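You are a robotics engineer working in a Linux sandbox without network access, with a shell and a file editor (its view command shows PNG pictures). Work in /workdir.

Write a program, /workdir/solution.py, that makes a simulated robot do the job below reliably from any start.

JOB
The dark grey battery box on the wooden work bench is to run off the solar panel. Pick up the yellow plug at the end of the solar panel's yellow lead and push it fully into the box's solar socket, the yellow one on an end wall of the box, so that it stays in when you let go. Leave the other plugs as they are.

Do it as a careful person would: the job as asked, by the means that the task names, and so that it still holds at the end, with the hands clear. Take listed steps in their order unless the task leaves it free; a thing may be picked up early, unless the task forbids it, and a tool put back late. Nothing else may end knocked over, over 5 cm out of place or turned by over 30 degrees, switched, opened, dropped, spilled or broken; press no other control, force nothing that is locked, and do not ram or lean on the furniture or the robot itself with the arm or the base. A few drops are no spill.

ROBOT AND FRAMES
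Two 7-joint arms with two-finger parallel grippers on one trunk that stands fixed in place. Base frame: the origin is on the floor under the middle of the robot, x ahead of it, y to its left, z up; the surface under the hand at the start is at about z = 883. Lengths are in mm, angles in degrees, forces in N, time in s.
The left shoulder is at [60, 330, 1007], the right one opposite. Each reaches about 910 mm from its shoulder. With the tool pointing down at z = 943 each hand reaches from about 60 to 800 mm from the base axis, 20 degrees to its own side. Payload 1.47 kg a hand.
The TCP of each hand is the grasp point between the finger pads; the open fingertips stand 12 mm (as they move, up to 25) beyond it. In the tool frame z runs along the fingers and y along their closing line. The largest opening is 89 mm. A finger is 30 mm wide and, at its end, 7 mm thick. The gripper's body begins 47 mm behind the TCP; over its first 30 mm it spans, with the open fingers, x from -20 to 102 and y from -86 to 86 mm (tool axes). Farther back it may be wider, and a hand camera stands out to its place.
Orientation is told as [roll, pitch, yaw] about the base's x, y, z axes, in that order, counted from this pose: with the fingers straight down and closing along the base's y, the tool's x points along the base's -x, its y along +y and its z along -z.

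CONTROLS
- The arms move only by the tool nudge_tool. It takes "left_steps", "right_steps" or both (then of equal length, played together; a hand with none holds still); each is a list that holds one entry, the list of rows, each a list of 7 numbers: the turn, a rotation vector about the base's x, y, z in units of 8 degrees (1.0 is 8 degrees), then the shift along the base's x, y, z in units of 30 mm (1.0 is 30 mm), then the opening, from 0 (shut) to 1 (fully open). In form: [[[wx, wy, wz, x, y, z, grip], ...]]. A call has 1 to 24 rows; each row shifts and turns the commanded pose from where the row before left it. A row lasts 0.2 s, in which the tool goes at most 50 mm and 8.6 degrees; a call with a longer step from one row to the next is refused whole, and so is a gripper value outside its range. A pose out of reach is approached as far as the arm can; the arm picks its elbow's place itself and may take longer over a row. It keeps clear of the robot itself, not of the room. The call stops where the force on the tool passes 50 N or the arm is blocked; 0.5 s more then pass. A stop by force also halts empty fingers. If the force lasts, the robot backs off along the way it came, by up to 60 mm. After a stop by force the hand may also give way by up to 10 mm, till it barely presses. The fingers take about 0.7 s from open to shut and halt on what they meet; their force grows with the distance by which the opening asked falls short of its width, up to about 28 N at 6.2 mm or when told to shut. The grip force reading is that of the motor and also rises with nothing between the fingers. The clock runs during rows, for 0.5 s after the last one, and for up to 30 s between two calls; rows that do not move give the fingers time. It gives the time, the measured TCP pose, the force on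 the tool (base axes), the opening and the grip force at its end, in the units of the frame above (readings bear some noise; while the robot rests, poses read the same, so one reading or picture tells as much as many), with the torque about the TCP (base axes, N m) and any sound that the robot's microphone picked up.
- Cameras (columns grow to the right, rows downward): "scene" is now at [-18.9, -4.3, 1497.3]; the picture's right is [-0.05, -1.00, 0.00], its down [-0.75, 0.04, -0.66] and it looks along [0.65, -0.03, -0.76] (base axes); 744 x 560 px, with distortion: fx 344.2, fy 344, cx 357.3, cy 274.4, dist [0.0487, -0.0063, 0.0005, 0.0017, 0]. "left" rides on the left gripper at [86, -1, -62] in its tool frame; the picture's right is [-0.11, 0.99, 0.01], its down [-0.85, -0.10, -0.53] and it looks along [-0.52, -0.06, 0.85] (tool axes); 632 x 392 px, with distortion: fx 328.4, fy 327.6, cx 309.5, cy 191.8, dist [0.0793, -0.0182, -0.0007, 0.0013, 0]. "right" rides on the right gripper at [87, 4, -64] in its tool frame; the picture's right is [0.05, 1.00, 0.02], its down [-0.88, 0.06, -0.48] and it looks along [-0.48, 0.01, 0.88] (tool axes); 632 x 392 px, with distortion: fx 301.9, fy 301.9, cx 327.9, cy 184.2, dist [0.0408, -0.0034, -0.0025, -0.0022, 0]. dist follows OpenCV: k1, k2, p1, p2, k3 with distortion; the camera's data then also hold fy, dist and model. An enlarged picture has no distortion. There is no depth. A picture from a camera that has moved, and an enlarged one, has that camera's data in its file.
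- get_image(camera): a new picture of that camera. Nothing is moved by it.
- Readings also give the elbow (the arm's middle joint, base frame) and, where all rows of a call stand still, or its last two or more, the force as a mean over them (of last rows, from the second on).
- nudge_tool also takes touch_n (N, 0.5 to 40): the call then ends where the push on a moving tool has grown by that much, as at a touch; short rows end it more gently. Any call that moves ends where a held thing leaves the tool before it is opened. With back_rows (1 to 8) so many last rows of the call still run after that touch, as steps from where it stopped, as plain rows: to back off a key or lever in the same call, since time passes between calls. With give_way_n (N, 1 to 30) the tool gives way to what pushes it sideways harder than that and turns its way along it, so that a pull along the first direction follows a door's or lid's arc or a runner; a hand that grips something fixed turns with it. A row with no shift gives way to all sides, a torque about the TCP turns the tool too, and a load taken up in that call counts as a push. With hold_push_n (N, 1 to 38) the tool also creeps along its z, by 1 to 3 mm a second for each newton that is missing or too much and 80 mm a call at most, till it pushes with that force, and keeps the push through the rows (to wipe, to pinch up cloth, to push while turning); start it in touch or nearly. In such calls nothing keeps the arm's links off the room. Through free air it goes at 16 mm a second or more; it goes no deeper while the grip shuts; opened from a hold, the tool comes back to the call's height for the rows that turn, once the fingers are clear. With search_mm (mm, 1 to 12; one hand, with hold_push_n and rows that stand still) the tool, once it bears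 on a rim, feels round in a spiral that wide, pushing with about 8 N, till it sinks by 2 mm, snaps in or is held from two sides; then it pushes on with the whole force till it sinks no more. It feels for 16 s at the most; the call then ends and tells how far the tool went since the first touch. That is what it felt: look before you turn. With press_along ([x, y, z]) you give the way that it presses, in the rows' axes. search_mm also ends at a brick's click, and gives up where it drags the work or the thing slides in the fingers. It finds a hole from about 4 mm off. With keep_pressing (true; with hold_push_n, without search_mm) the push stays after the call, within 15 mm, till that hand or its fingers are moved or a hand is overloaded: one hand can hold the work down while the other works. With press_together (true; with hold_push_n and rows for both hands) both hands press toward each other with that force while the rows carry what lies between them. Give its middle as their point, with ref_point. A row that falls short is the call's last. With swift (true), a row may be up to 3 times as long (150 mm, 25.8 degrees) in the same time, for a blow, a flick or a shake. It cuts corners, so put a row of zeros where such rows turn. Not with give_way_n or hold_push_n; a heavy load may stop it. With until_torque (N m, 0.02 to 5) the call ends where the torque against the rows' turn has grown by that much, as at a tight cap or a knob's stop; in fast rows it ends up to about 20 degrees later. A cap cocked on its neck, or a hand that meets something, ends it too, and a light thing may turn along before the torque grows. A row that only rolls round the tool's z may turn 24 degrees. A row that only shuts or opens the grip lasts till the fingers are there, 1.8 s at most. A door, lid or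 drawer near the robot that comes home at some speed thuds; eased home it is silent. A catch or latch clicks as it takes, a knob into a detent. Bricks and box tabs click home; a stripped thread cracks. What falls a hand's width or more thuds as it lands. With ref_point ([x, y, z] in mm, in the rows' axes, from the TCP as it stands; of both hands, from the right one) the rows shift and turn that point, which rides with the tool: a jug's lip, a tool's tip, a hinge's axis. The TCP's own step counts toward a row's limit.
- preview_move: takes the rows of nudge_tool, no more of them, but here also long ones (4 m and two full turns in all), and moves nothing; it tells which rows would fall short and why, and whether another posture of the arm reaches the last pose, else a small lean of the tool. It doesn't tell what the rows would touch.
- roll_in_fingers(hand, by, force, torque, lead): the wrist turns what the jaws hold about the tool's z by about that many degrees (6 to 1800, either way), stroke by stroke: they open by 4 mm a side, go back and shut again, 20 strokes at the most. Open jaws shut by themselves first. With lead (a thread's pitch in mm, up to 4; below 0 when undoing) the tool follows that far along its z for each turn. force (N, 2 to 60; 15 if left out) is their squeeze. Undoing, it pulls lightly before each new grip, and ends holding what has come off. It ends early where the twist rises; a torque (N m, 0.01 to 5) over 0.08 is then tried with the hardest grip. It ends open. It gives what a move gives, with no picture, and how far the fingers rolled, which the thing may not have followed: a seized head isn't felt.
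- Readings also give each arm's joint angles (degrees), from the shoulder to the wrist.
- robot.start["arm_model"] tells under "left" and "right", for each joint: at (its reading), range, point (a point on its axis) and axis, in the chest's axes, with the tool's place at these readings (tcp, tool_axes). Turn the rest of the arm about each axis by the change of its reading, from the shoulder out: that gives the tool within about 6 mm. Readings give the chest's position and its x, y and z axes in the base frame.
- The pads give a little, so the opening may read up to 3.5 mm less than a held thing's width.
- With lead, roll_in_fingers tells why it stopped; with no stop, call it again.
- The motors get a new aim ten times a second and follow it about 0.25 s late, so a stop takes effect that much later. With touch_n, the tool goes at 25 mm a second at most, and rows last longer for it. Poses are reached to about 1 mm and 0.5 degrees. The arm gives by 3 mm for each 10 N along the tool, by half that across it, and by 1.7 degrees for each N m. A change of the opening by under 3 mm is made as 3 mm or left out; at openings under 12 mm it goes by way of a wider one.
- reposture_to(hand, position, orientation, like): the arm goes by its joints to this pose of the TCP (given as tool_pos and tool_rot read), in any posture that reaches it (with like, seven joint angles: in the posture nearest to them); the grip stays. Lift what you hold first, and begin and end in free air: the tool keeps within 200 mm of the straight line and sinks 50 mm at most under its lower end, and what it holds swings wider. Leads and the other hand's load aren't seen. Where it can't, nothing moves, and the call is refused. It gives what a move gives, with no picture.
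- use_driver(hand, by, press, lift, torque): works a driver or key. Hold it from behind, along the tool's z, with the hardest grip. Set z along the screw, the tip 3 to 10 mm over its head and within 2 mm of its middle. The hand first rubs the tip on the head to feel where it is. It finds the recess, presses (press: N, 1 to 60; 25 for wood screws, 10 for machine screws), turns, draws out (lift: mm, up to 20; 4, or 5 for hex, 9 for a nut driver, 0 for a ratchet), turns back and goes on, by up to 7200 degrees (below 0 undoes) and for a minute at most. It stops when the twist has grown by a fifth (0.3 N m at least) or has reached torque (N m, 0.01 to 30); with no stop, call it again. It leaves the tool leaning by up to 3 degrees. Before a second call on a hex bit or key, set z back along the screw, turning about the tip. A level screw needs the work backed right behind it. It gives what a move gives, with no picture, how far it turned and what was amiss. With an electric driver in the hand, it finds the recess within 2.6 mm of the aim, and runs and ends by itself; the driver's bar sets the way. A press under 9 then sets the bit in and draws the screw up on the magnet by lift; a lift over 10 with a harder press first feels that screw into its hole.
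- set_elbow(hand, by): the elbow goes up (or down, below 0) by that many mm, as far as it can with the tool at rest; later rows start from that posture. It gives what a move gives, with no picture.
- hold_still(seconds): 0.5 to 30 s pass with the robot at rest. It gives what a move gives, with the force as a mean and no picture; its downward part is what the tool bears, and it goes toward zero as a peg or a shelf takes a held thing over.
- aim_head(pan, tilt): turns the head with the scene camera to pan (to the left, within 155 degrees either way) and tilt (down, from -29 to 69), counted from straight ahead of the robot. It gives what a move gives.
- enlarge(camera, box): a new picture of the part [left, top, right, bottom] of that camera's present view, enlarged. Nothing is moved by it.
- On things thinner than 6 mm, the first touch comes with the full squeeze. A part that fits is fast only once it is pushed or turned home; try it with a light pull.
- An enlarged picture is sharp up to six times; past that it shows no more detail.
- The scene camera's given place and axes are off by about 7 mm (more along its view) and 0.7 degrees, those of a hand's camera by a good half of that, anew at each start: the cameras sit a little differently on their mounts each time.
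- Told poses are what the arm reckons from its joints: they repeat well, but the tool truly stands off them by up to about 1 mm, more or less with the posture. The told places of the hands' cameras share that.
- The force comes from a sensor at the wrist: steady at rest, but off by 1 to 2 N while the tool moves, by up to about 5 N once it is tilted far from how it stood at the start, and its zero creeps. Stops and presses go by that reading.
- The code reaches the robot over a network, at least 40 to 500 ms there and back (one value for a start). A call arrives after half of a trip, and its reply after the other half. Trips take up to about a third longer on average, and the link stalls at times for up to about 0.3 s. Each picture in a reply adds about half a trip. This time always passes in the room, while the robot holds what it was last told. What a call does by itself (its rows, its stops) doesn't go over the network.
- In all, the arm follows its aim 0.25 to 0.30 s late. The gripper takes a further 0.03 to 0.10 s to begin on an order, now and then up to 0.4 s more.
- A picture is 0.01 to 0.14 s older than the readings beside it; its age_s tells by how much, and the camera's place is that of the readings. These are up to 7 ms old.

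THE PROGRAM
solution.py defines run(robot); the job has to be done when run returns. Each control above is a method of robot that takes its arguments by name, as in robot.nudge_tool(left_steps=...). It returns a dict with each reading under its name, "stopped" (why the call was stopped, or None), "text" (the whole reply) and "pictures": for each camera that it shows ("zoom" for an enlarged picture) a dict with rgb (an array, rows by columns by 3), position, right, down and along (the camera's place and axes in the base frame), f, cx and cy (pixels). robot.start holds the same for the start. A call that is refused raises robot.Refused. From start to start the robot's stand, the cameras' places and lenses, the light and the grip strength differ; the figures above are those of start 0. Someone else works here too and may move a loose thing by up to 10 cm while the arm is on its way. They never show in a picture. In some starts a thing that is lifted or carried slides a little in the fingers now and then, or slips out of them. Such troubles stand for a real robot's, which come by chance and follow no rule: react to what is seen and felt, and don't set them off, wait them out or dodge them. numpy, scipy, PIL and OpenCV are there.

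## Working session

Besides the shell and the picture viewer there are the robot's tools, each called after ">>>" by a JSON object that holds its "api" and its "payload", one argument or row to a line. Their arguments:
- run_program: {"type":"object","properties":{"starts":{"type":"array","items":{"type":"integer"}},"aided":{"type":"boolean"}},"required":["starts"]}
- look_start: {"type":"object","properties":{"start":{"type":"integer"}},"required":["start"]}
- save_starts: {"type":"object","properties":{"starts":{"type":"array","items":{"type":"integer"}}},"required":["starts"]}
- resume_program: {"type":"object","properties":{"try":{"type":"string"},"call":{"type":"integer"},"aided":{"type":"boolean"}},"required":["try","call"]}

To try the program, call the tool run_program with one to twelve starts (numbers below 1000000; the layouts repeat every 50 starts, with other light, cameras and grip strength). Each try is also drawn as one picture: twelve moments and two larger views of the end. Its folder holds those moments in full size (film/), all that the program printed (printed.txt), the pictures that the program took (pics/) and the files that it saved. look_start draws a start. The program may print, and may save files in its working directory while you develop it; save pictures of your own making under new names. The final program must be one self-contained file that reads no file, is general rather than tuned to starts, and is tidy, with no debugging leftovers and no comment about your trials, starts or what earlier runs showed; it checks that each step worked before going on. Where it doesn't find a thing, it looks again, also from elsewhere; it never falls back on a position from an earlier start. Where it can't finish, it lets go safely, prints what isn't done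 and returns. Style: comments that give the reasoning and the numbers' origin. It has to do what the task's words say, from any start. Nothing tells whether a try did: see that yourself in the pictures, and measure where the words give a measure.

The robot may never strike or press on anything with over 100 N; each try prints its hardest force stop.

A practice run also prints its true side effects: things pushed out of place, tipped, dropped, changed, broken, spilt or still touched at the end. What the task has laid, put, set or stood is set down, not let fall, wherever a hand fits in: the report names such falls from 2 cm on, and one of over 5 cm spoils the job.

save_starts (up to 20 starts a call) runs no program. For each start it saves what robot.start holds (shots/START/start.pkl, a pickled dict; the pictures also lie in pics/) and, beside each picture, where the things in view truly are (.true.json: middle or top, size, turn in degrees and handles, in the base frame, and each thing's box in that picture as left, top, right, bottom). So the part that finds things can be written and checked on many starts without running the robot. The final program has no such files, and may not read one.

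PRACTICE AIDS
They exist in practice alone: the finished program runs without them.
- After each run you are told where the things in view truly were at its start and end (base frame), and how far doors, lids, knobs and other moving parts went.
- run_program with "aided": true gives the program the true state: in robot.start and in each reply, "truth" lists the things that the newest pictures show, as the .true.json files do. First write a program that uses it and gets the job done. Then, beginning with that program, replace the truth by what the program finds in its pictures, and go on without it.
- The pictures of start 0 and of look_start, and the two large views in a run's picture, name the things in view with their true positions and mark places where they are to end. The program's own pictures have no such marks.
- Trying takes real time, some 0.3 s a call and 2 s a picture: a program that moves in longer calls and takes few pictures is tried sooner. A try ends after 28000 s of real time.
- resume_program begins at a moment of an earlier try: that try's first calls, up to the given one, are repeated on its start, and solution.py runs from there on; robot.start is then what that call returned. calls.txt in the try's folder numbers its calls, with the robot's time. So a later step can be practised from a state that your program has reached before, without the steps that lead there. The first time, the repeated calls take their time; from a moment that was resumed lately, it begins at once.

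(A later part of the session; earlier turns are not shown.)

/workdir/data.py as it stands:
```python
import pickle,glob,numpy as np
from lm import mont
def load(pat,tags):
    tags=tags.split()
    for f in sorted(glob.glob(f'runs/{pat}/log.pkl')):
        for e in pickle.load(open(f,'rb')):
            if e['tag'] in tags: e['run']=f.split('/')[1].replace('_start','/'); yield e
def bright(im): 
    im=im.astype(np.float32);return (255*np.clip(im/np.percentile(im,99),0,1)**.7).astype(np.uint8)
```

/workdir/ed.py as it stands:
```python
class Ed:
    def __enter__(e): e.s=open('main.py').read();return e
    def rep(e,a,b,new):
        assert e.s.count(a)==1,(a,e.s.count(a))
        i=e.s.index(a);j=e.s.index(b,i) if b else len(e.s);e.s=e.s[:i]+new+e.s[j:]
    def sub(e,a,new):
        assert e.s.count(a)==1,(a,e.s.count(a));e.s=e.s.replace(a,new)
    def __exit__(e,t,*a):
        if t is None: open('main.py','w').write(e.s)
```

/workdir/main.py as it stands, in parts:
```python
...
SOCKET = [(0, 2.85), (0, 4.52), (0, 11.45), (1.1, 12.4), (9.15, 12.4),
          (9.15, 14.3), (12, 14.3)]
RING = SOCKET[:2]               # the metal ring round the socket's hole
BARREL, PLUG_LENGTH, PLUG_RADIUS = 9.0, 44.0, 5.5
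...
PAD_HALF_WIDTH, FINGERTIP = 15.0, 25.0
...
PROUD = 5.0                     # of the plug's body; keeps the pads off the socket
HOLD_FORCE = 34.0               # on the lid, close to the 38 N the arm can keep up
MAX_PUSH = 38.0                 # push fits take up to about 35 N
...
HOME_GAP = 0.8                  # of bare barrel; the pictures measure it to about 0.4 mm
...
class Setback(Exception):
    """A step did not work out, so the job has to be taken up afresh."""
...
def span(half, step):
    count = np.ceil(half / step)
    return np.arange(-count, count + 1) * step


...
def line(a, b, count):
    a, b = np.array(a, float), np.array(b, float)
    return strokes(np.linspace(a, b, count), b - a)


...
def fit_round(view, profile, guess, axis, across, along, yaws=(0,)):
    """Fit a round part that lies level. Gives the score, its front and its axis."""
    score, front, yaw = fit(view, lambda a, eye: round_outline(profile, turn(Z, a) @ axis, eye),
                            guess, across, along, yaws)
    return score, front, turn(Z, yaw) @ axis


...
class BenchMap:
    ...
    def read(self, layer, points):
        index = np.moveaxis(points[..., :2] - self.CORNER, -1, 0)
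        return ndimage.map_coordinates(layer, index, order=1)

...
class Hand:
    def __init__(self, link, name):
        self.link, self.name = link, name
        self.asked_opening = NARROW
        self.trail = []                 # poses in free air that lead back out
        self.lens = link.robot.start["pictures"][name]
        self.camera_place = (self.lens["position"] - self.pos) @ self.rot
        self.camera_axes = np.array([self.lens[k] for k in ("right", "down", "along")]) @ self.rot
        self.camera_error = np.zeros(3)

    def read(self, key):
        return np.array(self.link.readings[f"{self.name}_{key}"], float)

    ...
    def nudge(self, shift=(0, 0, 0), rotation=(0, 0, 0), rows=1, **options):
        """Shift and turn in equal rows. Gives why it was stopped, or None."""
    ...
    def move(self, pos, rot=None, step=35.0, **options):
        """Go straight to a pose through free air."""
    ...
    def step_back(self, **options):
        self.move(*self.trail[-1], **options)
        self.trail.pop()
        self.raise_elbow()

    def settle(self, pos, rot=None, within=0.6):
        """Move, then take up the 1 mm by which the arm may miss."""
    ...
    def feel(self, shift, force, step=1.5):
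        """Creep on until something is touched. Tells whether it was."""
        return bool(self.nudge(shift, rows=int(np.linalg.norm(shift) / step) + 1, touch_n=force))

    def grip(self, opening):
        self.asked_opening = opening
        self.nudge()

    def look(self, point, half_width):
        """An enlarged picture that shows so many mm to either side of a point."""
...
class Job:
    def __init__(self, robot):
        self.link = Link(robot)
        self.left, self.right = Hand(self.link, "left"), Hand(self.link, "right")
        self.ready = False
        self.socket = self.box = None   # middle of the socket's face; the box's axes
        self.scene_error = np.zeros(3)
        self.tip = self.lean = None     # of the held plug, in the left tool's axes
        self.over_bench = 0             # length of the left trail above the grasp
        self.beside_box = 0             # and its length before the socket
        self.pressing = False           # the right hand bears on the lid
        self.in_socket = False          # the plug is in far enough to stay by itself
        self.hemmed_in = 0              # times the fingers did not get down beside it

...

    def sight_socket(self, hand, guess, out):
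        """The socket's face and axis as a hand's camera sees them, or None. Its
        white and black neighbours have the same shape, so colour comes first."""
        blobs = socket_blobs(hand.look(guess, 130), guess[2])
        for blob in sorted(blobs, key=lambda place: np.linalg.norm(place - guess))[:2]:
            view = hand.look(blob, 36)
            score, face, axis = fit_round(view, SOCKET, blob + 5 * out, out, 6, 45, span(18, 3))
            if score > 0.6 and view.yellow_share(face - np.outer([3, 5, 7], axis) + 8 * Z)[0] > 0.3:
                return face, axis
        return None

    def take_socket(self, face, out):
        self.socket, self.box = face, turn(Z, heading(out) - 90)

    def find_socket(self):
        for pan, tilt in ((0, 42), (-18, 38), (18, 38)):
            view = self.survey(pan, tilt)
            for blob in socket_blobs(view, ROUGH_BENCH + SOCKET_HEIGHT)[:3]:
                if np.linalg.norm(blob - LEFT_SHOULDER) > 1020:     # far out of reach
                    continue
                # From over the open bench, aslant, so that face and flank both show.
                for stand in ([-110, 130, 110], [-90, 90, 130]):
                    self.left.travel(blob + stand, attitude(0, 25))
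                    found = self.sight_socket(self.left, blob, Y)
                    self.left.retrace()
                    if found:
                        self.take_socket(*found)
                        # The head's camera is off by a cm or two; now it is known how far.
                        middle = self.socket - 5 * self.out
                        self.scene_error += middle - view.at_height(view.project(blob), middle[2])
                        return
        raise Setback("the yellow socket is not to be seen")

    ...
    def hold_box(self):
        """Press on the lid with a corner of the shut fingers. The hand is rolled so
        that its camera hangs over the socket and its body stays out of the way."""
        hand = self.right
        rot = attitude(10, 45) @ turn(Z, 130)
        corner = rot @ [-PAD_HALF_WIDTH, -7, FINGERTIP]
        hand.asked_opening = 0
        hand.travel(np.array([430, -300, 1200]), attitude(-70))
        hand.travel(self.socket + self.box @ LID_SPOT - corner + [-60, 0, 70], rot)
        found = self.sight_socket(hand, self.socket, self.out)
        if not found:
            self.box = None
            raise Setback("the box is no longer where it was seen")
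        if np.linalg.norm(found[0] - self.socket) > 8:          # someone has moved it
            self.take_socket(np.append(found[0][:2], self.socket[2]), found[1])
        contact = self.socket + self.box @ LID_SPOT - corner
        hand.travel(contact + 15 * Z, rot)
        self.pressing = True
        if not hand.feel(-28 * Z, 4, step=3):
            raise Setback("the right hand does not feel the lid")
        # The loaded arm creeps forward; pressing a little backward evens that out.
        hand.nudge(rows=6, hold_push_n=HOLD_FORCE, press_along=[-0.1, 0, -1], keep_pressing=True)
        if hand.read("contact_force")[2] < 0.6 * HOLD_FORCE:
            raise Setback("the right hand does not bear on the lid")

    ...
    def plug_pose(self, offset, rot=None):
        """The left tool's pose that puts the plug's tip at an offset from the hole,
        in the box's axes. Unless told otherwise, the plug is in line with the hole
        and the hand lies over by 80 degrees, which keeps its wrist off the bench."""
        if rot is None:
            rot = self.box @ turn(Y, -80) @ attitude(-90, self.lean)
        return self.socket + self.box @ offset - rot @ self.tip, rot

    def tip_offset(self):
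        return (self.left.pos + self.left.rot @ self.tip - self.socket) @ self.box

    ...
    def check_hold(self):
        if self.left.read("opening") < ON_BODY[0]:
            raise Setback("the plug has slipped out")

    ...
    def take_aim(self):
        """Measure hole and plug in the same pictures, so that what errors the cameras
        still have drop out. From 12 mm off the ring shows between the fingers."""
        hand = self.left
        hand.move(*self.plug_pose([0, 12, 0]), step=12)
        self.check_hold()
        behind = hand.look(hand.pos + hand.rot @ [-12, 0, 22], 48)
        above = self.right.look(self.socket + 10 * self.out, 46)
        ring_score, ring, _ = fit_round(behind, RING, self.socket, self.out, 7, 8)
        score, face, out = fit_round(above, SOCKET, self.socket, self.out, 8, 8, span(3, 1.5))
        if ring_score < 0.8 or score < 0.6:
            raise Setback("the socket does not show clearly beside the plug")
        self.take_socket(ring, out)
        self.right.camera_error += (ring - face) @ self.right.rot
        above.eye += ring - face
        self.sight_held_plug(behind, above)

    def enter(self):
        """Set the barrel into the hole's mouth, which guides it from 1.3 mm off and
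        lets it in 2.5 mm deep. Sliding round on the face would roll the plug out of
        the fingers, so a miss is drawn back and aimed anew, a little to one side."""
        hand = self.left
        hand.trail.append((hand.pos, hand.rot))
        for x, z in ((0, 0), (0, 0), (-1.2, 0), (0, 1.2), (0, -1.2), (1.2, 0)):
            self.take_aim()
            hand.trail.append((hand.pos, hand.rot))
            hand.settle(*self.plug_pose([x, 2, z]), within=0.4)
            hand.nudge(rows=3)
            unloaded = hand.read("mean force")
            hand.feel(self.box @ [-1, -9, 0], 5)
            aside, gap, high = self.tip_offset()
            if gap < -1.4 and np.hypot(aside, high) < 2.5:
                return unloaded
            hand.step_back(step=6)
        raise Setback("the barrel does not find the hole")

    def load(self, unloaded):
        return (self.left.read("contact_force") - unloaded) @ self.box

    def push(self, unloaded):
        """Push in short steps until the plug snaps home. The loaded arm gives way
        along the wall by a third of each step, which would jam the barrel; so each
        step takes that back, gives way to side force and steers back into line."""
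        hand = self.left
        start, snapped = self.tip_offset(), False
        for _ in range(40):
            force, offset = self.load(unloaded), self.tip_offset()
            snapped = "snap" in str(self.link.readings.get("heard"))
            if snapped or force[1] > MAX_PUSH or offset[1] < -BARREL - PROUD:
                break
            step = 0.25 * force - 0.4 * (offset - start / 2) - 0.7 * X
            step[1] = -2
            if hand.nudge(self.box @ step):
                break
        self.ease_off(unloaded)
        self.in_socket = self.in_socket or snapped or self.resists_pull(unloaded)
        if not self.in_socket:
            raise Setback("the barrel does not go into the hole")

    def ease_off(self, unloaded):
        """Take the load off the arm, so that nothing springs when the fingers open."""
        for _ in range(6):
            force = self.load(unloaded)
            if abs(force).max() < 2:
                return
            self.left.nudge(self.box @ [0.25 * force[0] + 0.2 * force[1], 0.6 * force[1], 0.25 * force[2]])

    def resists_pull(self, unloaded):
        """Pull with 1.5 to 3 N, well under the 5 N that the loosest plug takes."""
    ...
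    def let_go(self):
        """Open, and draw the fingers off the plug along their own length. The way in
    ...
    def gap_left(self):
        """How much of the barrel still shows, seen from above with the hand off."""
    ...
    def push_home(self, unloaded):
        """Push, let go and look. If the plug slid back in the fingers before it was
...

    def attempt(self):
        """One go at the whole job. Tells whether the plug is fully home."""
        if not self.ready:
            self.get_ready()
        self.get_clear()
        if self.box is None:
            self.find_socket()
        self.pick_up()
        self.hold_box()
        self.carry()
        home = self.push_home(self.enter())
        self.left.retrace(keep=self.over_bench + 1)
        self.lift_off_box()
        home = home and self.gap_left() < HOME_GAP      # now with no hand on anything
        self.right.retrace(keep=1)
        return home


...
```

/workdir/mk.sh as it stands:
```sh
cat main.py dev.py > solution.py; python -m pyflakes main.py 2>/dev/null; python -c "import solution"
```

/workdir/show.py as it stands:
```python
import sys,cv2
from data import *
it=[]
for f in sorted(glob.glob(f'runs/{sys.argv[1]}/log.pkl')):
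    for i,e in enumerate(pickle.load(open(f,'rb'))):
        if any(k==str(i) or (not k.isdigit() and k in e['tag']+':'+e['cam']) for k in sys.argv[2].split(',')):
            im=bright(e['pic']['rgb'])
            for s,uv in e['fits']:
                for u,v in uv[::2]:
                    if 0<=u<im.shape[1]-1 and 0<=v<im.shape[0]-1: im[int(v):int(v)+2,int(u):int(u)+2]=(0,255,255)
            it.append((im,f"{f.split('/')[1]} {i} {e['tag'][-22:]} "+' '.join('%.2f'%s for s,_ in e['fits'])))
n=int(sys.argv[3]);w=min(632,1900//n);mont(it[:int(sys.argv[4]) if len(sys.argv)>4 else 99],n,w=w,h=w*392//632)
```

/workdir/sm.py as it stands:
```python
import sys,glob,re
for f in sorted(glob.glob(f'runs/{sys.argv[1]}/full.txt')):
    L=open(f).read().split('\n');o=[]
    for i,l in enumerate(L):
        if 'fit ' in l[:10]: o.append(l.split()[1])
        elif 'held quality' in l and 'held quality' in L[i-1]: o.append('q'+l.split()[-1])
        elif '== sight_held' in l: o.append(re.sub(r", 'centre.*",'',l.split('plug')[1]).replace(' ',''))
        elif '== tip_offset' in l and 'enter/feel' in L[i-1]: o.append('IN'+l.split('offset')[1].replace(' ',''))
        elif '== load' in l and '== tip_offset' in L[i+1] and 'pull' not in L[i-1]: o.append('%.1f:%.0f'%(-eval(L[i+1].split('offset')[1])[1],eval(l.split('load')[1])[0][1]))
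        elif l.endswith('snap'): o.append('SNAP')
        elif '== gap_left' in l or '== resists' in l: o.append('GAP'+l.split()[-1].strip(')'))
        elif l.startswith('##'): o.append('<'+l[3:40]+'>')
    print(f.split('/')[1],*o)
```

```bash
cd /workdir && python - <<'E'
from ed import *
with Ed() as e:
    e.sub('def sight_socket(self, hand, guess, out):','def sight_socket(self, hand, guess, out, depth):')
    e.sub('out, 6, 45, span(18, 3))','out, 6, depth, span(18, 3))')
    e.sub('self.sight_socket(self.left, blob, Y)','self.sight_socket(self.left, blob, Y, 45)')
    e.sub('self.sight_socket(hand, self.socket, self.out)','self.sight_socket(hand, self.socket, self.out, 4)')
    e.rep('        if np.linalg.norm(found[0] - self.socket) > 8','        contact = ','''        self.take_socket(np.append(found[0][:2], self.socket[2]), found[1])
''')
    e.rep('        # The loaded arm creeps forward','        if hand.read("contact_force")[2]','''        # The loaded arm creeps forward; pressing a little backward evens that out.
        # Pressing a little toward the plug braces the box against the push.
        hand.nudge(rows=6, hold_push_n=HOLD_FORCE, press_along=[-0.1, 0.15, -1], keep_pressing=True)
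''')
    e.rep('        hand.move(*self.plug_pose([0, 12, 0]), step=12)','        self.take_socket(ring, out)','''        # The ring lies near the picture's lower edge; the later stands bring it up.
        for stand in ([0, 12, 0], [-3, 12, 0], [-2, 9, 1]):
            hand.move(*self.plug_pose(stand), step=12)
            self.check_hold()
            behind = hand.look(hand.pos + hand.rot @ [-12, 0, 22], 48)
            above = self.right.look(self.socket + 10 * self.out, 46)
            ring_score, ring, _ = fit_round(behind, RING, self.socket, self.out, 7, 8)
            score, face, out = fit_round(above, SOCKET, self.socket, self.out, 8, 8, span(3, 1.5))
            if ring_score > 0.9 and score > 0.6:
                break
        else:
            raise Setback("the socket does not show clearly beside the plug")
''')
    e.rep('    def enter(self)','    def ease_off','''    def enter(self):
        """Push the barrel into the hole, whose mouth guides it from 1.3 mm off.
        Sliding round on the face would roll the plug out of the fingers, so a miss
        is drawn back and aimed anew, at last a little to one side or another."""
        hand = self.left
        hand.trail.append((hand.pos, hand.rot))
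        for x, z in ((0, 0), (0, 0), (-1.2, 0), (0, 1.2), (0, -1.2), (1.2, 0)):
            self.take_aim()
            hand.trail.append((hand.pos, hand.rot))
            hand.settle(*self.plug_pose([x, 2, z]), within=0.4)
            hand.tare()
            hand.feel(self.box @ [-1, -9, 0], 5)
            self.push()
            if self.in_socket:
                return
            hand.step_back(step=6)
        raise Setback("the barrel does not find the hole")

    def load(self):
        return (self.left.read("contact_force") - self.left.unloaded) @ self.box

    def push(self):
        """Push in short steps until the plug snaps in, and a little more to seat it.
        The loaded arm gives way along the wall by a third of each step, which would
        jam the barrel; so each step takes that back, gives way to side force and
        steers back into line."""
        start, hardest, snapped = self.tip_offset(), 0, False
        for _ in range(40):
            self.check_hold()
            force, offset = self.load(), self.tip_offset()
            hardest = max(hardest, force[1])
            if "snap" in str(self.link.readings.get("heard")):
                snapped, self.push_limit = True, hardest + 3
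            # At 12 N the tip is over 3 mm deep in the hole; on the face it reads 1 mm.
            missed = force[1] > 12 and offset[1] > -2.2
            if missed or force[1] > self.push_limit or offset[1] < -BARREL - PROUD:
                break
            step = 0.25 * force - 0.4 * (offset - start / 2) - 0.7 * X
            step[1] = -2
            if self.left.nudge(self.box @ step):
                break
        self.ease_off()
        self.in_socket = self.in_socket or snapped or (not missed and self.resists_pull())

''')
    e.s=e.s.replace('(self, unloaded)','(self)').replace('self.load(unloaded)','self.load()')
    e.rep('    def push_home(self)','    def attempt','''    def release(self):
        """Let go and look. If the plug slid back in the fingers before it was home,
        take it anew where it stands and push on."""
        hand = self.left
        for _ in range(3):
            self.let_go()
            gap = self.gap_left()
            if gap < HOME_GAP:
                return
            self.tip[0] = -PAD_HALF_WIDTH - PROUD - BARREL
            hand.settle(*self.plug_pose([0, gap - BARREL, 0]))
            hand.grip(0)
            self.push_limit = min(self.push_limit + 3, MAX_PUSH)
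            self.push()
        self.let_go()

''')
    e.sub('        home = self.push_home(self.enter())\n','        self.enter()\n        self.release()\n')
    e.sub('home = home and self.gap_left() < HOME_GAP      #','home = self.gap_left() < HOME_GAP       #')
    e.sub('''    def grip(self, opening):''','''    def tare(self):
        """Note the sensor's zero, which changes with the hand's tilt."""
        self.nudge(rows=3)
        self.unloaded = self.read("mean force")

    def grip(self, opening):''')
    e.sub('''        self.camera_error = np.zeros(3)
''','''        self.camera_error = np.zeros(3)
        self.unloaded = np.zeros(3)
''')
    e.sub('''        self.hemmed_in = 0             #''','''        self.push_limit = MAX_PUSH      # lowered once the plug has snapped in
        self.hemmed_in = 0              #''') if '        self.hemmed_in = 0             #' in e.s else e.sub('''        self.hemmed_in = 0              #''','''        self.push_limit = MAX_PUSH      # lowered once the plug has snapped in
        self.hemmed_in = 0              #''')
E
sh mk.sh
```

```text
(no output)
```

>>> {"api": "run_program", "payload": {
  "starts": [3,5,6,7,9,10,16,19],
  "aided": true
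}}

```text
start 3: the program ran to its end; ended at 171 s after 111 calls; force stops 0; side effects: none; picture: runs/020_start3/film.png
truly, at the start (base frame, mm): solar panel plug middle [559.0, -63.0, 890.0], turned -87.0 degrees; battery box solar socket middle [730.0, -239.0, 952.0], turned -6.0 degrees; solar panel lead middle [572.0, 20.0, 887.0]; modem plug middle [424.0, -310.0, 890.0], turned -5.0 degrees; work light plug middle [456.0, -148.0, 890.0], turned 141.0 degrees; water glass middle [634.0, 280.0, 934.0], turned -68.0 degrees; battery box switch middle [610.0, -392.0, 987.0], turned to -13.0 degrees (shut -13.0, open 13.0); battery box lid middle [678.0, -371.0, 1042.0], turned to -0.0 degrees (shut 0.0, open 112.0); red charger plug middle [584.0, -230.0, 890.0], turned -141.0 degrees; battery box handle middle [700.0, -372.0, 1055.0], turned to -0.0 degrees (shut 0.0, open 90.0)
truly, at the end (base frame, mm): solar panel plug middle [732.0, -220.0, 952.0], turned 176.0 degrees; battery box solar socket middle [730.0, -239.0, 952.0], turned -6.0 degrees; work light lead middle [640.0, -119.0, 887.0]; solar panel lead middle [657.0, -44.0, 897.0]; work light plug middle [454.0, -150.0, 890.0], turned 141.0 degrees; red charger plug middle [584.0, -230.0, 890.0], turned -141.0 degrees; red charger lead middle [736.0, -202.0, 887.0]; battery box middle [676.0, -374.0, 957.0], turned -96.0 degrees; modem plug middle [424.0, -310.0, 890.0], turned -5.0 degrees; battery box switch middle [610.0, -392.0, 987.0], turned to -13.0 degrees (shut -13.0, open 13.0); battery box lid middle [678.0, -371.0, 1042.0], turned to -0.0 degrees (shut 0.0, open 112.0); battery box handle middle [701.0, -372.0, 1055.0], turned to -0.0 degrees (shut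 0.0, open 90.0); work light middle [875.0, -140.0, 974.0], turned -96.0 degrees; fan plug middle [503.0, -432.0, 890.0], turned 165.0 degrees; solar panel middle [803.0, 130.0, 893.0], turned -96.0 degrees; fan lead middle [587.0, -449.0, 887.0]
truly, parts that move: battery box switch turns from -13 (shut) to 13 (open) degrees: -13 at the start, -13 to -13 on the way, -13 at the end; battery box lid turns from 0 (shut) to 112 (open) degrees: -0 at the start, -0 to -0 on the way, -0 at the end; battery box handle turns from 0 (shut) to 90 (open) degrees: -0 at the start, -0 to -0 on the way, -0 at the end; battery box latch turns from 0 (shut) to 80 (open) degrees: -0 at the start, -0 to -0 on the way, -0 at the end; work light switch turns from -13 (shut) to 13 (open) degrees: -13 at the start, -13 to -13 on the way, -13 at the end; test lamp switch turns from -13 (shut) to 13 (open) degrees: -13 at the start, -13 to -13 on the way, -13 at the end
Laying the plug where it can be picked up.
Setback: the fingers did not get a proper hold.
Laying the plug where it can be picked up.
gap -0.4
gap -0.3
Done: the yellow plug is home in the solar socket.

start 5: the program ran to its end; ended at 121 s after 76 calls; force stops 0; side effects: none; picture: runs/020_start5/film.png
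truly, at the start (base frame, mm): solar panel plug middle [499.0, 32.0, 880.0], turned -52.0 degrees; battery box solar socket middle [715.0, -187.0, 943.0], turned -2.0 degrees; work light plug middle [442.0, -177.0, 880.0], turned 158.0 degrees; modem plug middle [451.0, -272.0, 880.0], turned -2.0 degrees; red charger plug middle [539.0, -163.0, 880.0], turned -153.0 degrees; battery box switch middle [608.0, -349.0, 978.0], turned to -13.0 degrees (shut -13.0, open 13.0); battery box lid middle [675.0, -322.0, 1032.0], turned to -0.0 degrees (shut 0.0, open 112.0); fan plug middle [487.0, -402.0, 880.0], turned 151.0 degrees; solar panel lead middle [515.0, 80.0, 877.0]; battery box handle middle [697.0, -321.0, 1045.0], turned to -0.0 degrees (shut 0.0, open 90.0); test lamp head middle [758.0, 187.0, 1341.0], turned to -0.0 degrees (shut 0.0, open 75.0); work light lead middle [609.0, -83.0, 877.0]; battery box middle [673.0, -325.0, 948.0], turned -92.0 degrees; water glass middle [555.0, 332.0, 925.0], turned -73.0 degrees
truly, at the end (base frame, mm): solar panel plug middle [716.0, -167.0, 943.0], turned -177.0 degrees; battery box solar socket middle [716.0, -186.0, 943.0], turned -2.0 degrees; work light lead middle [609.0, -83.0, 877.0]; red charger plug middle [539.0, -163.0, 880.0], turned -153.0 degrees; solar panel lead middle [622.0, 6.0, 888.0]; work light plug middle [442.0, -177.0, 880.0], turned 158.0 degrees; red charger lead middle [700.0, -141.0, 878.0]; modem plug middle [451.0, -272.0, 880.0], turned -2.0 degrees; battery box middle [673.0, -325.0, 948.0], turned -92.0 degrees; battery box switch middle [608.0, -348.0, 978.0], turned to -13.0 degrees (shut -13.0, open 13.0); battery box lid middle [675.0, -321.0, 1032.0], turned to -0.0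 degrees (shut 0.0, open 112.0); battery box handle middle [697.0, -321.0, 1045.0], turned to -0.0 degrees (shut 0.0, open 90.0); work light switch middle [838.0, -75.0, 903.0], turned to -13.0 degrees (shut -13.0, open 13.0); work light middle [853.0, -75.0, 964.0], turned -92.0 degrees; fan plug middle [487.0, -402.0, 880.0], turned 151.0 degrees; solar panel middle [759.0, 187.0, 884.0], turned -92.0 degrees
truly, parts that move: battery box switch turns from -13 (shut) to 13 (open) degrees: -13 at the start, -13 to -13 on the way, -13 at the end; battery box lid turns from 0 (shut) to 112 (open) degrees: -0 at the start, -0 to -0 on the way, -0 at the end; battery box handle turns from 0 (shut) to 90 (open) degrees: -0 at the start, -0 to -0 on the way, -0 at the end; test lamp head turns from 0 (shut) to 75 (open) degrees: -0 at the start, -0 to -0 on the way, -0 at the end; work light switch turns from -13 (shut) to 13 (open) degrees: -13 at the start, -13 to -13 on the way, -13 at the end; test lamp switch turns from -13 (shut) to 13 (open) degrees: -13 at the start, -13 to -13 on the way, -13 at the end
gap -0.0
gap -0.0
Done: the yellow plug is home in the solar socket.

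start 6: the program ran to its end; ended at 103 s after 68 calls; force stops 0; side effects: none; picture: runs/020_start6/film.png
truly, at the start (base frame, mm): solar panel plug middle [578.0, 45.0, 876.0], turned -54.0 degrees; battery box solar socket middle [760.0, -142.0, 938.0], turned -1.0 degrees; modem plug middle [512.0, -202.0, 877.0], turned -5.0 degrees; red charger plug middle [529.0, -144.0, 876.0], turned -178.0 degrees; work light plug middle [494.0, -76.0, 876.0], turned 155.0 degrees; battery box switch middle [656.0, -306.0, 974.0], turned to -13.0 degrees (shut -13.0, open 13.0); solar panel lead middle [592.0, 113.0, 873.0]; battery box lid middle [722.0, -277.0, 1028.0], turned to -0.0 degrees (shut 0.0, open 112.0); test lamp head middle [796.0, 233.0, 1337.0], turned to -0.0 degrees (shut 0.0, open 75.0)
truly, at the end (base frame, mm): solar panel plug middle [760.0, -122.0, 938.0], turned -169.0 degrees; battery box solar socket middle [760.0, -141.0, 938.0], turned -1.0 degrees; work light plug middle [494.0, -76.0, 876.0], turned 155.0 degrees; work light lead middle [663.0, -30.0, 873.0]; solar panel lead middle [671.0, 52.0, 884.0]; red charger plug middle [529.0, -144.0, 876.0], turned -178.0 degrees; modem plug middle [512.0, -202.0, 877.0], turned -5.0 degrees; red charger lead middle [732.0, -119.0, 873.0]; battery box middle [720.0, -281.0, 943.0], turned -91.0 degrees; battery box switch middle [656.0, -305.0, 974.0], turned to -13.0 degrees (shut -13.0, open 13.0); battery box lid middle [722.0, -277.0, 1028.0], turned to -0.0 degrees (shut 0.0, open 112.0); battery box handle middle [744.0, -276.0, 1041.0], turned to -0.0 degrees (shut 0.0, open 90.0); work light switch middle [880.0, -28.0, 898.0], turned to -13.0 degrees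 (shut -13.0, open 13.0); work light middle [895.0, -28.0, 960.0], turned -91.0 degrees; solar panel middle [797.0, 233.0, 879.0], turned -91.0 degrees; fan plug middle [604.0, -378.0, 876.0], turned -131.0 degrees
truly, parts that move: battery box switch turns from -13 (shut) to 13 (open) degrees: -13 at the start, -13 to -13 on the way, -13 at the end; battery box lid turns from 0 (shut) to 112 (open) degrees: -0 at the start, -0 to -0 on the way, -0 at the end; test lamp head turns from 0 (shut) to 75 (open) degrees: -0 at the start, -0 to -0 on the way, -0 at the end; battery box handle turns from 0 (shut) to 90 (open) degrees: -0 at the start, -0 to -0 on the way, -0 at the end; test lamp switch turns from -13 (shut) to 13 (open) degrees: -13 at the start, -13 to -13 on the way, -13 at the end; work light switch turns from -13 (shut) to 13 (open) degrees: -13 at the start, -13 to -13 on the way, -13 at the end
gap -0.0
gap -0.0
Done: the yellow plug is home in the solar socket.

start 7: the program ran to its end; ended at 107 s after 76 calls; force stops 0; side effects: none; picture: runs/020_start7/film.png
truly, at the start (base frame, mm): solar panel plug middle [506.0, 79.0, 881.0], turned -32.0 degrees; battery box solar socket middle [738.0, -72.0, 944.0], turned 4.0 degrees; solar panel lead middle [553.0, 140.0, 878.0]; work light plug middle [496.0, -60.0, 881.0], turned -150.0 degrees; modem plug middle [460.0, -185.0, 881.0], turned -4.0 degrees; test lamp head middle [742.0, 304.0, 1342.0], turned to -0.0 degrees (shut 0.0, open 75.0); red charger plug middle [541.0, -76.0, 881.0], turned 164.0 degrees; work light lead middle [619.0, 34.0, 878.0]
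truly, at the end (base frame, mm): solar panel plug middle [737.0, -52.0, 944.0], turned -151.0 degrees; battery box solar socket middle [738.0, -72.0, 944.0], turned 4.0 degrees; work light lead middle [619.0, 34.0, 878.0]; work light plug middle [496.0, -60.0, 881.0], turned -150.0 degrees; red charger plug middle [541.0, -76.0, 881.0], turned 164.0 degrees; solar panel lead middle [644.0, 103.0, 890.0]; red charger lead middle [729.0, -23.0, 879.0]; modem plug middle [460.0, -185.0, 881.0], turned -4.0 degrees; battery box middle [710.0, -214.0, 949.0], turned -86.0 degrees; battery box switch middle [648.0, -244.0, 979.0], turned to -13.0 degrees (shut -13.0, open 13.0); battery box lid middle [712.0, -210.0, 1033.0], turned to -0.0 degrees (shut 0.0, open 112.0); battery box handle middle [734.0, -208.0, 1046.0], turned to -0.0 degrees (shut 0.0, open 90.0); work light switch middle [848.0, 51.0, 904.0], turned to -13.0 degrees (shut -13.0, open 13.0); work light middle [863.0, 53.0, 965.0], turned -86.0 degrees; solar panel middle [743.0, 304.0, 885.0], turned -86.0 degrees; battery box latch middle [722.0, -354.0, 997.0], turned to -0.0 degrees (shut 0.0, open 80.0)
truly, parts that move: test lamp head turns from 0 (shut) to 75 (open) degrees: -0 at the start, -0 to -0 on the way, -0 at the end; battery box switch turns from -13 (shut) to 13 (open) degrees: -13 at the start, -13 to -13 on the way, -13 at the end; battery box lid turns from 0 (shut) to 112 (open) degrees: -0 at the start, -0 to -0 on the way, -0 at the end; battery box handle turns from 0 (shut) to 90 (open) degrees: -0 at the start, -0 to -0 on the way, -0 at the end; battery box latch turns from 0 (shut) to 80 (open) degrees: -0 at the start, -0 to -0 on the way, -0 at the end; test lamp switch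 turns from -13 (shut) to 13 (open) degrees: -13 at the start, -13 to -13 on the way, -13 at the end; work light switch turns from -13 (shut) to 13 (open) degrees: -13 at the start, -13 to -13 on the way, -13 at the end
gap -0.2
gap -0.1
Done: the yellow plug is home in the solar socket.

start 9: the program ran to its end; ended at 107 s after 65 calls; force stops 0; side effects: none; picture: runs/020_start9/film.png
truly, at the start (base frame, mm): solar panel plug middle [518.0, 91.0, 883.0], turned -23.0 degrees; battery box solar socket middle [775.0, -86.0, 945.0], turned 7.0 degrees; work light plug middle [523.0, -115.0, 883.0], turned 175.0 degrees; solar panel lead middle [566.0, 135.0, 880.0]; modem plug middle [550.0, -190.0, 883.0], turned -50.0 degrees; red charger plug middle [570.0, -152.0, 883.0], turned 161.0 degrees; water glass middle [556.0, 408.0, 927.0], turned -83.0 degrees; battery box switch middle [693.0, -262.0, 980.0], turned to -13.0 degrees (shut -13.0, open 13.0); fan plug middle [585.0, -303.0, 883.0], turned -162.0 degrees; battery box lid middle [754.0, -225.0, 1035.0], turned to -0.0 degrees (shut 0.0, open 112.0); battery box handle middle [776.0, -222.0, 1048.0], turned to -0.0 degrees (shut 0.0, open 90.0)
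truly, at the end (base frame, mm): solar panel plug middle [772.0, -66.0, 945.0], turned -168.0 degrees; battery box solar socket middle [775.0, -86.0, 945.0], turned 7.0 degrees; work light lead middle [667.0, -14.0, 880.0]; solar panel lead middle [677.0, 91.0, 892.0]; work light plug middle [523.0, -115.0, 883.0], turned 175.0 degrees; red charger plug middle [570.0, -152.0, 883.0], turned 161.0 degrees; modem plug middle [550.0, -190.0, 883.0], turned -50.0 degrees; red charger lead middle [772.0, -68.0, 880.0]; battery box middle [753.0, -229.0, 950.0], turned -83.0 degrees; battery box switch middle [693.0, -262.0, 981.0], turned to -13.0 degrees (shut -13.0, open 13.0); battery box lid middle [754.0, -225.0, 1035.0], turned to -0.0 degrees (shut 0.0, open 112.0); battery box handle middle [776.0, -221.0, 1048.0], turned to -0.0 degrees (shut 0.0, open 90.0); work light switch middle [879.0, 43.0, 905.0], turned to -13.0 degrees (shut -13.0, open 13.0); work light middle [894.0, 45.0, 967.0], turned -83.0 degrees; fan plug middle [585.0, -303.0, 883.0], turned -162.0 degrees; solar panel middle [762.0, 290.0, 886.0], turned -83.0 degrees
truly, parts that move: battery box switch turns from -13 (shut) to 13 (open) degrees: -13 at the start, -13 to -13 on the way, -13 at the end; battery box lid turns from 0 (shut) to 112 (open) degrees: -0 at the start, -0 to -0 on the way, -0 at the end; battery box handle turns from 0 (shut) to 90 (open) degrees: -0 at the start, -0 to -0 on the way, -0 at the end; test lamp switch turns from -13 (shut) to 13 (open) degrees: -13 at the start, -13 to -13 on the way, -13 at the end; work light switch turns from -13 (shut) to 13 (open) degrees: -13 at the start, -13 to -13 on the way, -13 at the end
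gap -0.2
gap -0.1
Done: the yellow plug is home in the solar socket.

start 10: the program ran to its end; ended at 111 s after 77 calls; force stops 0; side effects: none; picture: runs/020_start10/film.png
truly, at the start (base frame, mm): solar panel plug middle [602.0, 131.0, 879.0], turned -51.0 degrees; battery box solar socket middle [745.0, -58.0, 941.0], turned -3.0 degrees; modem plug middle [451.0, -116.0, 879.0], turned -13.0 degrees; work light plug middle [467.0, -13.0, 879.0], turned 144.0 degrees; red charger plug middle [518.0, -55.0, 879.0], turned 136.0 degrees; battery box switch middle [634.0, -217.0, 976.0], turned to -13.0 degrees (shut -13.0, open 13.0); fan plug middle [509.0, -294.0, 879.0], turned 147.0 degrees; battery box lid middle [701.0, -192.0, 1031.0], turned to -0.0 degrees (shut 0.0, open 112.0); battery box handle middle [723.0, -192.0, 1044.0], turned to -0.0 degrees (shut 0.0, open 90.0); battery box middle [699.0, -195.0, 946.0], turned -93.0 degrees; modem lead middle [472.0, -399.0, 876.0]; fan lead middle [611.0, -305.0, 876.0]; solar panel lead middle [603.0, 197.0, 876.0]; work light lead middle [646.0, 37.0, 876.0]
truly, at the end (base frame, mm): solar panel plug middle [746.0, -38.0, 941.0], turned -177.0 degrees; battery box solar socket middle [745.0, -57.0, 941.0], turned -3.0 degrees; work light lead middle [646.0, 37.0, 876.0]; work light plug middle [467.0, -13.0, 879.0], turned 144.0 degrees; solar panel lead middle [677.0, 140.0, 887.0]; red charger plug middle [518.0, -55.0, 879.0], turned 136.0 degrees; red charger lead middle [744.0, -25.0, 876.0]; modem plug middle [451.0, -116.0, 879.0], turned -13.0 degrees; battery box middle [699.0, -195.0, 946.0], turned -93.0 degrees; battery box switch middle [634.0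, -217.0, 976.0], turned to -13.0 degrees (shut -13.0, open 13.0); battery box lid middle [701.0, -191.0, 1031.0], turned to -0.0 degrees (shut 0.0, open 112.0); battery box handle middle [724.0, -191.0, 1044.0], turned to -0.0 degrees (shut 0.0, open 90.0); work light switch middle [870.0, 51.0, 901.0], turned to -13.0 degrees (shut -13.0, open 13.0); work light middle [885.0, 50.0, 963.0], turned -93.0 degrees; fan plug middle [509.0, -294.0, 879.0], turned 147.0 degrees; battery box latch middle [694.0, -335.0, 994.0], turned to -0.0 degrees (shut 0.0, open 80.0)
truly, parts that move: battery box switch turns from -13 (shut) to 13 (open) degrees: -13 at the start, -13 to -13 on the way, -13 at the end; battery box lid turns from 0 (shut) to 112 (open) degrees: -0 at the start, -0 to -0 on the way, -0 at the end; battery box handle turns from 0 (shut) to 90 (open) degrees: -0 at the start, -0 to -0 on the way, -0 at the end; battery box latch turns from 0 (shut) to 80 (open) degrees: -0 at the start, -0 to -0 on the way, -0 at the end; work light switch turns from -13 (shut) to 13 (open) degrees: -13 at the start, -13 to -13 on the way, -13 at the end; test lamp switch turns from -13 (shut) to 13 (open) degrees: -13 at the start, -13 to -13 on the way, -13 at the end
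gap -0.3
gap -0.2
Done: the yellow plug is home in the solar socket.

start 16: the program ran to its end; ended at 122 s after 86 calls; force stops 0; side effects: none; picture: runs/020_start16/film.png
truly, at the start (base frame, mm): solar panel plug middle [652.0, 143.0, 892.0], turned -72.0 degrees; battery box solar socket middle [824.0, -102.0, 955.0], turned -4.0 degrees; modem plug middle [580.0, -192.0, 892.0], turned -27.0 degrees; work light plug middle [590.0, -118.0, 892.0], turned -149.0 degrees; fan plug middle [590.0, -270.0, 892.0], turned 158.0 degrees
truly, at the end (base frame, mm): solar panel plug middle [825.0, -82.0, 955.0], turned -176.0 degrees; battery box solar socket middle [824.0, -101.0, 955.0], turned -4.0 degrees; work light lead middle [721.0, -2.0, 890.0]; red charger plug middle [635.0, -84.0, 892.0], turned 154.0 degrees; solar panel lead middle [750.0, 94.0, 899.0]; work light plug middle [590.0, -118.0, 892.0], turned -149.0 degrees; red charger lead middle [834.0, -50.0, 890.0]; modem plug middle [580.0, -192.0, 892.0], turned -27.0 degrees; battery box middle [776.0, -238.0, 960.0], turned -94.0 degrees; battery box switch middle [711.0, -260.0, 990.0], turned to -13.0 degrees (shut -13.0, open 13.0); battery box lid middle [778.0, -235.0, 1044.0], turned to -0.0 degrees (shut 0.0, open 112.0); battery box handle middle [800.0, -235.0, 1057.0], turned to -0.0 degrees (shut 0.0, open 90.0); fan plug middle [590.0, -270.0, 892.0], turned 158.0 degrees; work light middle [965.0, 5.0, 976.0], turned -94.0 degrees; solar panel middle [881.0, 271.0, 896.0], turned -94.0 degrees; test lamp switch middle [995.0, 73.0, 1131.0], turned to -13.0 degrees (shut -13.0, open 13.0)
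truly, parts that move: battery box switch turns from -13 (shut) to 13 (open) degrees: -13 at the start, -13 to -13 on the way, -13 at the end; battery box lid turns from 0 (shut) to 112 (open) degrees: -0 at the start, -0 to -0 on the way, -0 at the end; work light switch turns from -13 (shut) to 13 (open) degrees: -13 at the start, -13 to -13 on the way, -13 at the end; battery box handle turns from 0 (shut) to 90 (open) degrees: -0 at the start, -0 to -0 on the way, -0 at the end; test lamp switch turns from -13 (shut) to 13 (open) degrees: -13 at the start, -13 to -13 on the way, -13 at the end
gap 0.1
gap -0.0
Done: the yellow plug is home in the solar socket.

start 19: the program ran to its end; ended at 248 s after 123 calls; force stops 0; side effects: none; picture: runs/020_start19/film.png
truly, at the start (base frame, mm): solar panel plug middle [525.0, -56.0, 883.0], turned -125.0 degrees; battery box solar socket middle [750.0, -246.0, 946.0], turned -6.0 degrees; modem plug middle [480.0, -309.0, 883.0], turned -6.0 degrees; work light plug middle [533.0, -160.0, 883.0], turned 145.0 degrees; battery box switch middle [630.0, -399.0, 981.0], turned to -13.0 degrees (shut -13.0, open 13.0)
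truly, at the end (base frame, mm): solar panel plug middle [479.0, -69.0, 883.0], turned -103.0 degrees; battery box solar socket middle [750.0, -246.0, 946.0], turned -6.0 degrees; modem plug middle [480.0, -309.0, 883.0], turned -6.0 degrees; battery box switch middle [630.0, -399.0, 981.0], turned to -13.0 degrees (shut -13.0, open 13.0); water glass middle [650.0, 285.0, 928.0], turned -96.0 degrees; fan plug middle [506.0, -497.0, 883.0], turned 162.0 degrees; battery box lid middle [699.0, -377.0, 1035.0], turned to -0.0 degrees (shut 0.0, open 112.0); work light plug middle [532.0, -160.0, 884.0], turned 148.0 degrees; battery box handle middle [721.0, -378.0, 1048.0], turned to -0.0 degrees (shut 0.0, open 90.0); modem lead middle [472.0, -589.0, 880.0]; red charger plug middle [633.0, -248.0, 883.0], turned -148.0 degrees; fan lead middle [602.0, -488.0, 880.0]; solar panel lead middle [579.0, 19.0, 880.0]; battery box latch middle [683.0, -520.0, 999.0], turned to -0.0 degrees (shut 0.0, open 80.0)
truly, parts that move: battery box switch turns from -13 (shut) to 13 (open) degrees: -13 at the start, -13 to -13 on the way, -13 at the end; battery box lid turns from 0 (shut) to 112 (open) degrees: -0 at the start, -0 to -0 on the way, -0 at the end; battery box handle turns from 0 (shut) to 90 (open) degrees: -0 at the start, -0 to -0 on the way, -0 at the end; work light switch turns from -13 (shut) to 13 (open) degrees: -13 at the start, -13 to -13 on the way, -13 at the end; test lamp switch turns from -13 (shut) to 13 (open) degrees: -13 at the start, -13 to -13 on the way, -13 at the end; battery box latch turns from 0 (shut) to 80 (open) degrees: -0 at the start, -0 to -0 on the way, -0 at the end
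Laying the plug where it can be picked up.
Setback: the plug is no longer where it was seen.
Setback: the plug is no longer where it was seen.
Setback: the plug is no longer where it was seen.
Setback: the plug is no longer where it was seen.
Setback: the plug is no longer where it was seen.
Setback: the plug is no longer where it was seen.
Setback: the plug is no longer where it was seen.
Setback: the plug is no longer where it was seen.
Setback: the plug is no longer where it was seen.
Setback: the plug is no longer where it was seen.
Not done: the yellow plug is not home in the solar socket.
```

```bash
cd /workdir && sed -i "s/    print(f.split('\/')\[1\],\*o)/    o=[x for k,x in enumerate(o) if not re.match(r'[-\\\\d.]+:',x) or not all(re.match(r'[-\\\\d.]+:',y) for y in o[k-1:k+2]) or x.endswith((':12',':13'))]\n    print(f.split('\/')[1],*o)/" sm.py && python sm.py '020*' | cut -c1-420; for f in runs/020*; do grep -m1 "== load" $f/full.txt; done;  grep -E "##|PIC|find_plug \(|free_spot|left the tool|sight_plug \(|fit " runs/020_start19/full.txt | cut -c1-230 | sed -e 's/inhand.*//' -e 's/pick_up.find_plug.bench_views.//' | sed -n 9,30p; python show.py 020_start19 5,6,7,8 2
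```

```text
020_start10 1.80 1.88 1.20 0.96 0.88 1.01 1.80 0.97 q1.27 ([-29.8,0.2,24.4],5.1 IN[0.1,-1.9,-0.2] 1.9:1 3.7:12 5.2:18 SNAP 9.0:16 9.1:22 0.90 GAP-0.3 1.05 GAP-0.2 <Done: the yellow plug is home in the >
020_start16 1.92 1.99 1.16 1.00 0.87 1.02 1.66 1.01 q1.32 ([-27.5,-0.1,24.0],6.2 IN[0.1,-0.2,-0.5] 0.2:-0 3.0:12 3.1:12 6.1:18 SNAP 8.5:18 8.8:24 0.96 GAP0.1 1.08 GAP-0.0 <Done: the yellow plug is home in the >
020_start19 1.90 2.00 1.09 <Laying the plug where it can be picke> 1.20 0.98 0.91 <Setback: the plug is no longer where > 0.99 0.90 <Setback: the plug is no longer where > 0.98 0.90 <Setback: the plug is no longer where > 0.98 0.85 <Setback: the plug is no longer where > 1.00 0.87 <Setback: the plug is no longer where > 0.99 0.91 <Setback: the plug is no longer where > 0.98 0.89 <Setback: the plug is no longer where 
020_start3 1.24 1.84 1.04 <Laying the plug where it can be picke> 1.25 <Setback: the fingers did not get a pr> <Laying the plug where it can be picke> 0.83 0.80 0.97 0.98 0.95 q1.11 ([-32.7,-0.1,26.8],5.9 IN[0.2,-2.5,0.4] 2.5:-0 4.7:12 5.1:14 SNAP 8.5:12 9.1:13 9.1:18 0.93 GAP-0.4 1.04 GAP-0.3 <Done: the yellow plug is home in the >
020_start5 1.71 1.82 1.14 0.96 0.91 1.13 1.56 1.08 q1.11 ([-28.8,-0.1,25.5],7.1 IN[0.3,-1.9,-0.4] 1.9:-0 3.8:12 4.0:13 4.7:16 SNAP 7.7:13 8.8:19 1.08 GAP-0.0 1.18 GAP-0.0 <Done: the yellow plug is home in the >
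020_start6 1.89 1.68 1.32 0.82 0.82 1.07 1.34 0.98 q1.33 ([-30.1,0.3,23.7],3.7 IN[-0.2,-0.5,0.1] 0.5:-0 6.8:10 SNAP 8.1:10 8.7:14 1.01 GAP-0.0 1.11 GAP-0.0 <Done: the yellow plug is home in the >
020_start7 1.80 1.91 1.43 0.90 0.84 1.07 1.49 0.91 q1.02 ([-30.4,0.2,26.4],10.0 IN[-0.3,-0.1,-0.9] 0.1:-0 4.4:12 4.8:13 5.8:16 SNAP 8.7:14 9.5:20 0.95 GAP-0.2 1.02 GAP-0.1 <Done: the yellow plug is home in the >
020_start9 1.96 1.77 1.40 0.98 0.87 1.11 1.44 0.98 q1.24 ([-30.5,0.6,24.5],4.3 IN[0.1,-3.5,0.2] 3.5:2 7.2:9 SNAP 9.4:8 9.6:14 0.94 GAP-0.2 0.99 GAP-0.1 <Done: the yellow plug is home in the >
  == load ([-0.5, 1.3, 0.8], 'right', [-2.4, -7.6, 31.9])
  == load ([-0.1, -0.2, -1.3], 'right', [0.5, -4.8, 32.6])
  == load ([2.5, -0.3, 1.0], 'right', [-3.1, -4.4, 32.4])
  == load ([2.2, -0.4, 0.0], 'right', [-3.0, -5.0, 32.3])
  == load ([0.1, -0.2, 0.3], 'right', [-3.7, -6.0, 32.5])
  == load ([-0.5, -0.0, 0.1], 'right', [-1.7, -6.9, 31.5])
  == load ([-0.2, 1.5, 1.4], 'right', [-1.7, -7.0, 31.9])
   PIC 5 survey scene | plug [525.0, -56.0, 883.0] hd -35.0 tilt 90 
  == find_plug ([520.8, -51.8, 882.2], -30.0)
## Laying the plug where it can be picked up.
  == free_spot ([476.3, -67.0, 882.2], 31.4)
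   PIC 6 pick_up/shift_plug/sight_plug left | plug [525.0, -56.0, 883.0] hd -35.0 tilt 90 
     fit 1.20 [541.8, -67.1, 882.7] moved [1.5, -4.1, 0.5] yaw -5.4 1.4s
  == sight_plug ([523.2, -54.0, 882.2], -35.4)
   PIC 7 survey scene | plug [479.0, -69.0, 883.0] hd -13.0 tilt 90 
  == find_plug ([473.6, -63.4, 882.2], -15.0)
   PIC 8 pick_up/grasp_plug/sight_plug left | plug [479.0, -69.0, 883.0] hd -13.0 tilt 90 
     fit 0.98 [502.8, -74.0, 881.8] moved [7.4, -4.9, -0.4] yaw 2.4 1.0s
  == sight_plug ([480.5, -69.0, 882.2], -12.6)
   PIC 9 pick_up/grasp_plug/sight_plug left | plug [479.0, -69.0, 883.0] hd -13.0 tilt 90 
     fit 0.91 [502.7, -74.2, 882.2] moved [0.2, -0.3, 0.0] yaw -0.3 0.1s
## Setback: the plug is no longer where it was seen.
   PIC 10 survey scene | plug [479.0, -69.0, 883.0] hd -13.0 tilt 90 
  == find_plug ([473.6, -63.4, 882.2], -15.0)
   PIC 11 pick_up/grasp_plug/sight_plug left | plug [479.0, -69.0, 883.0] hd -13.0 tilt 90 
     fit 0.99 [502.8, -74.2, 881.8] moved [7.5, -5.0, -0.5] yaw 2.4 1.1s
  == sight_plug ([480.5, -69.2, 882.2], -12.6)
   PIC 12 pick_up/grasp_plug/sight_plug left | plug [479.0, -69.0, 883.0] hd -13.0 tilt 90 
     fit 0.90 [502.6, -74.0, 882.1] moved [0.2, 0.0, -0.1] yaw -0.2 0.1s
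```

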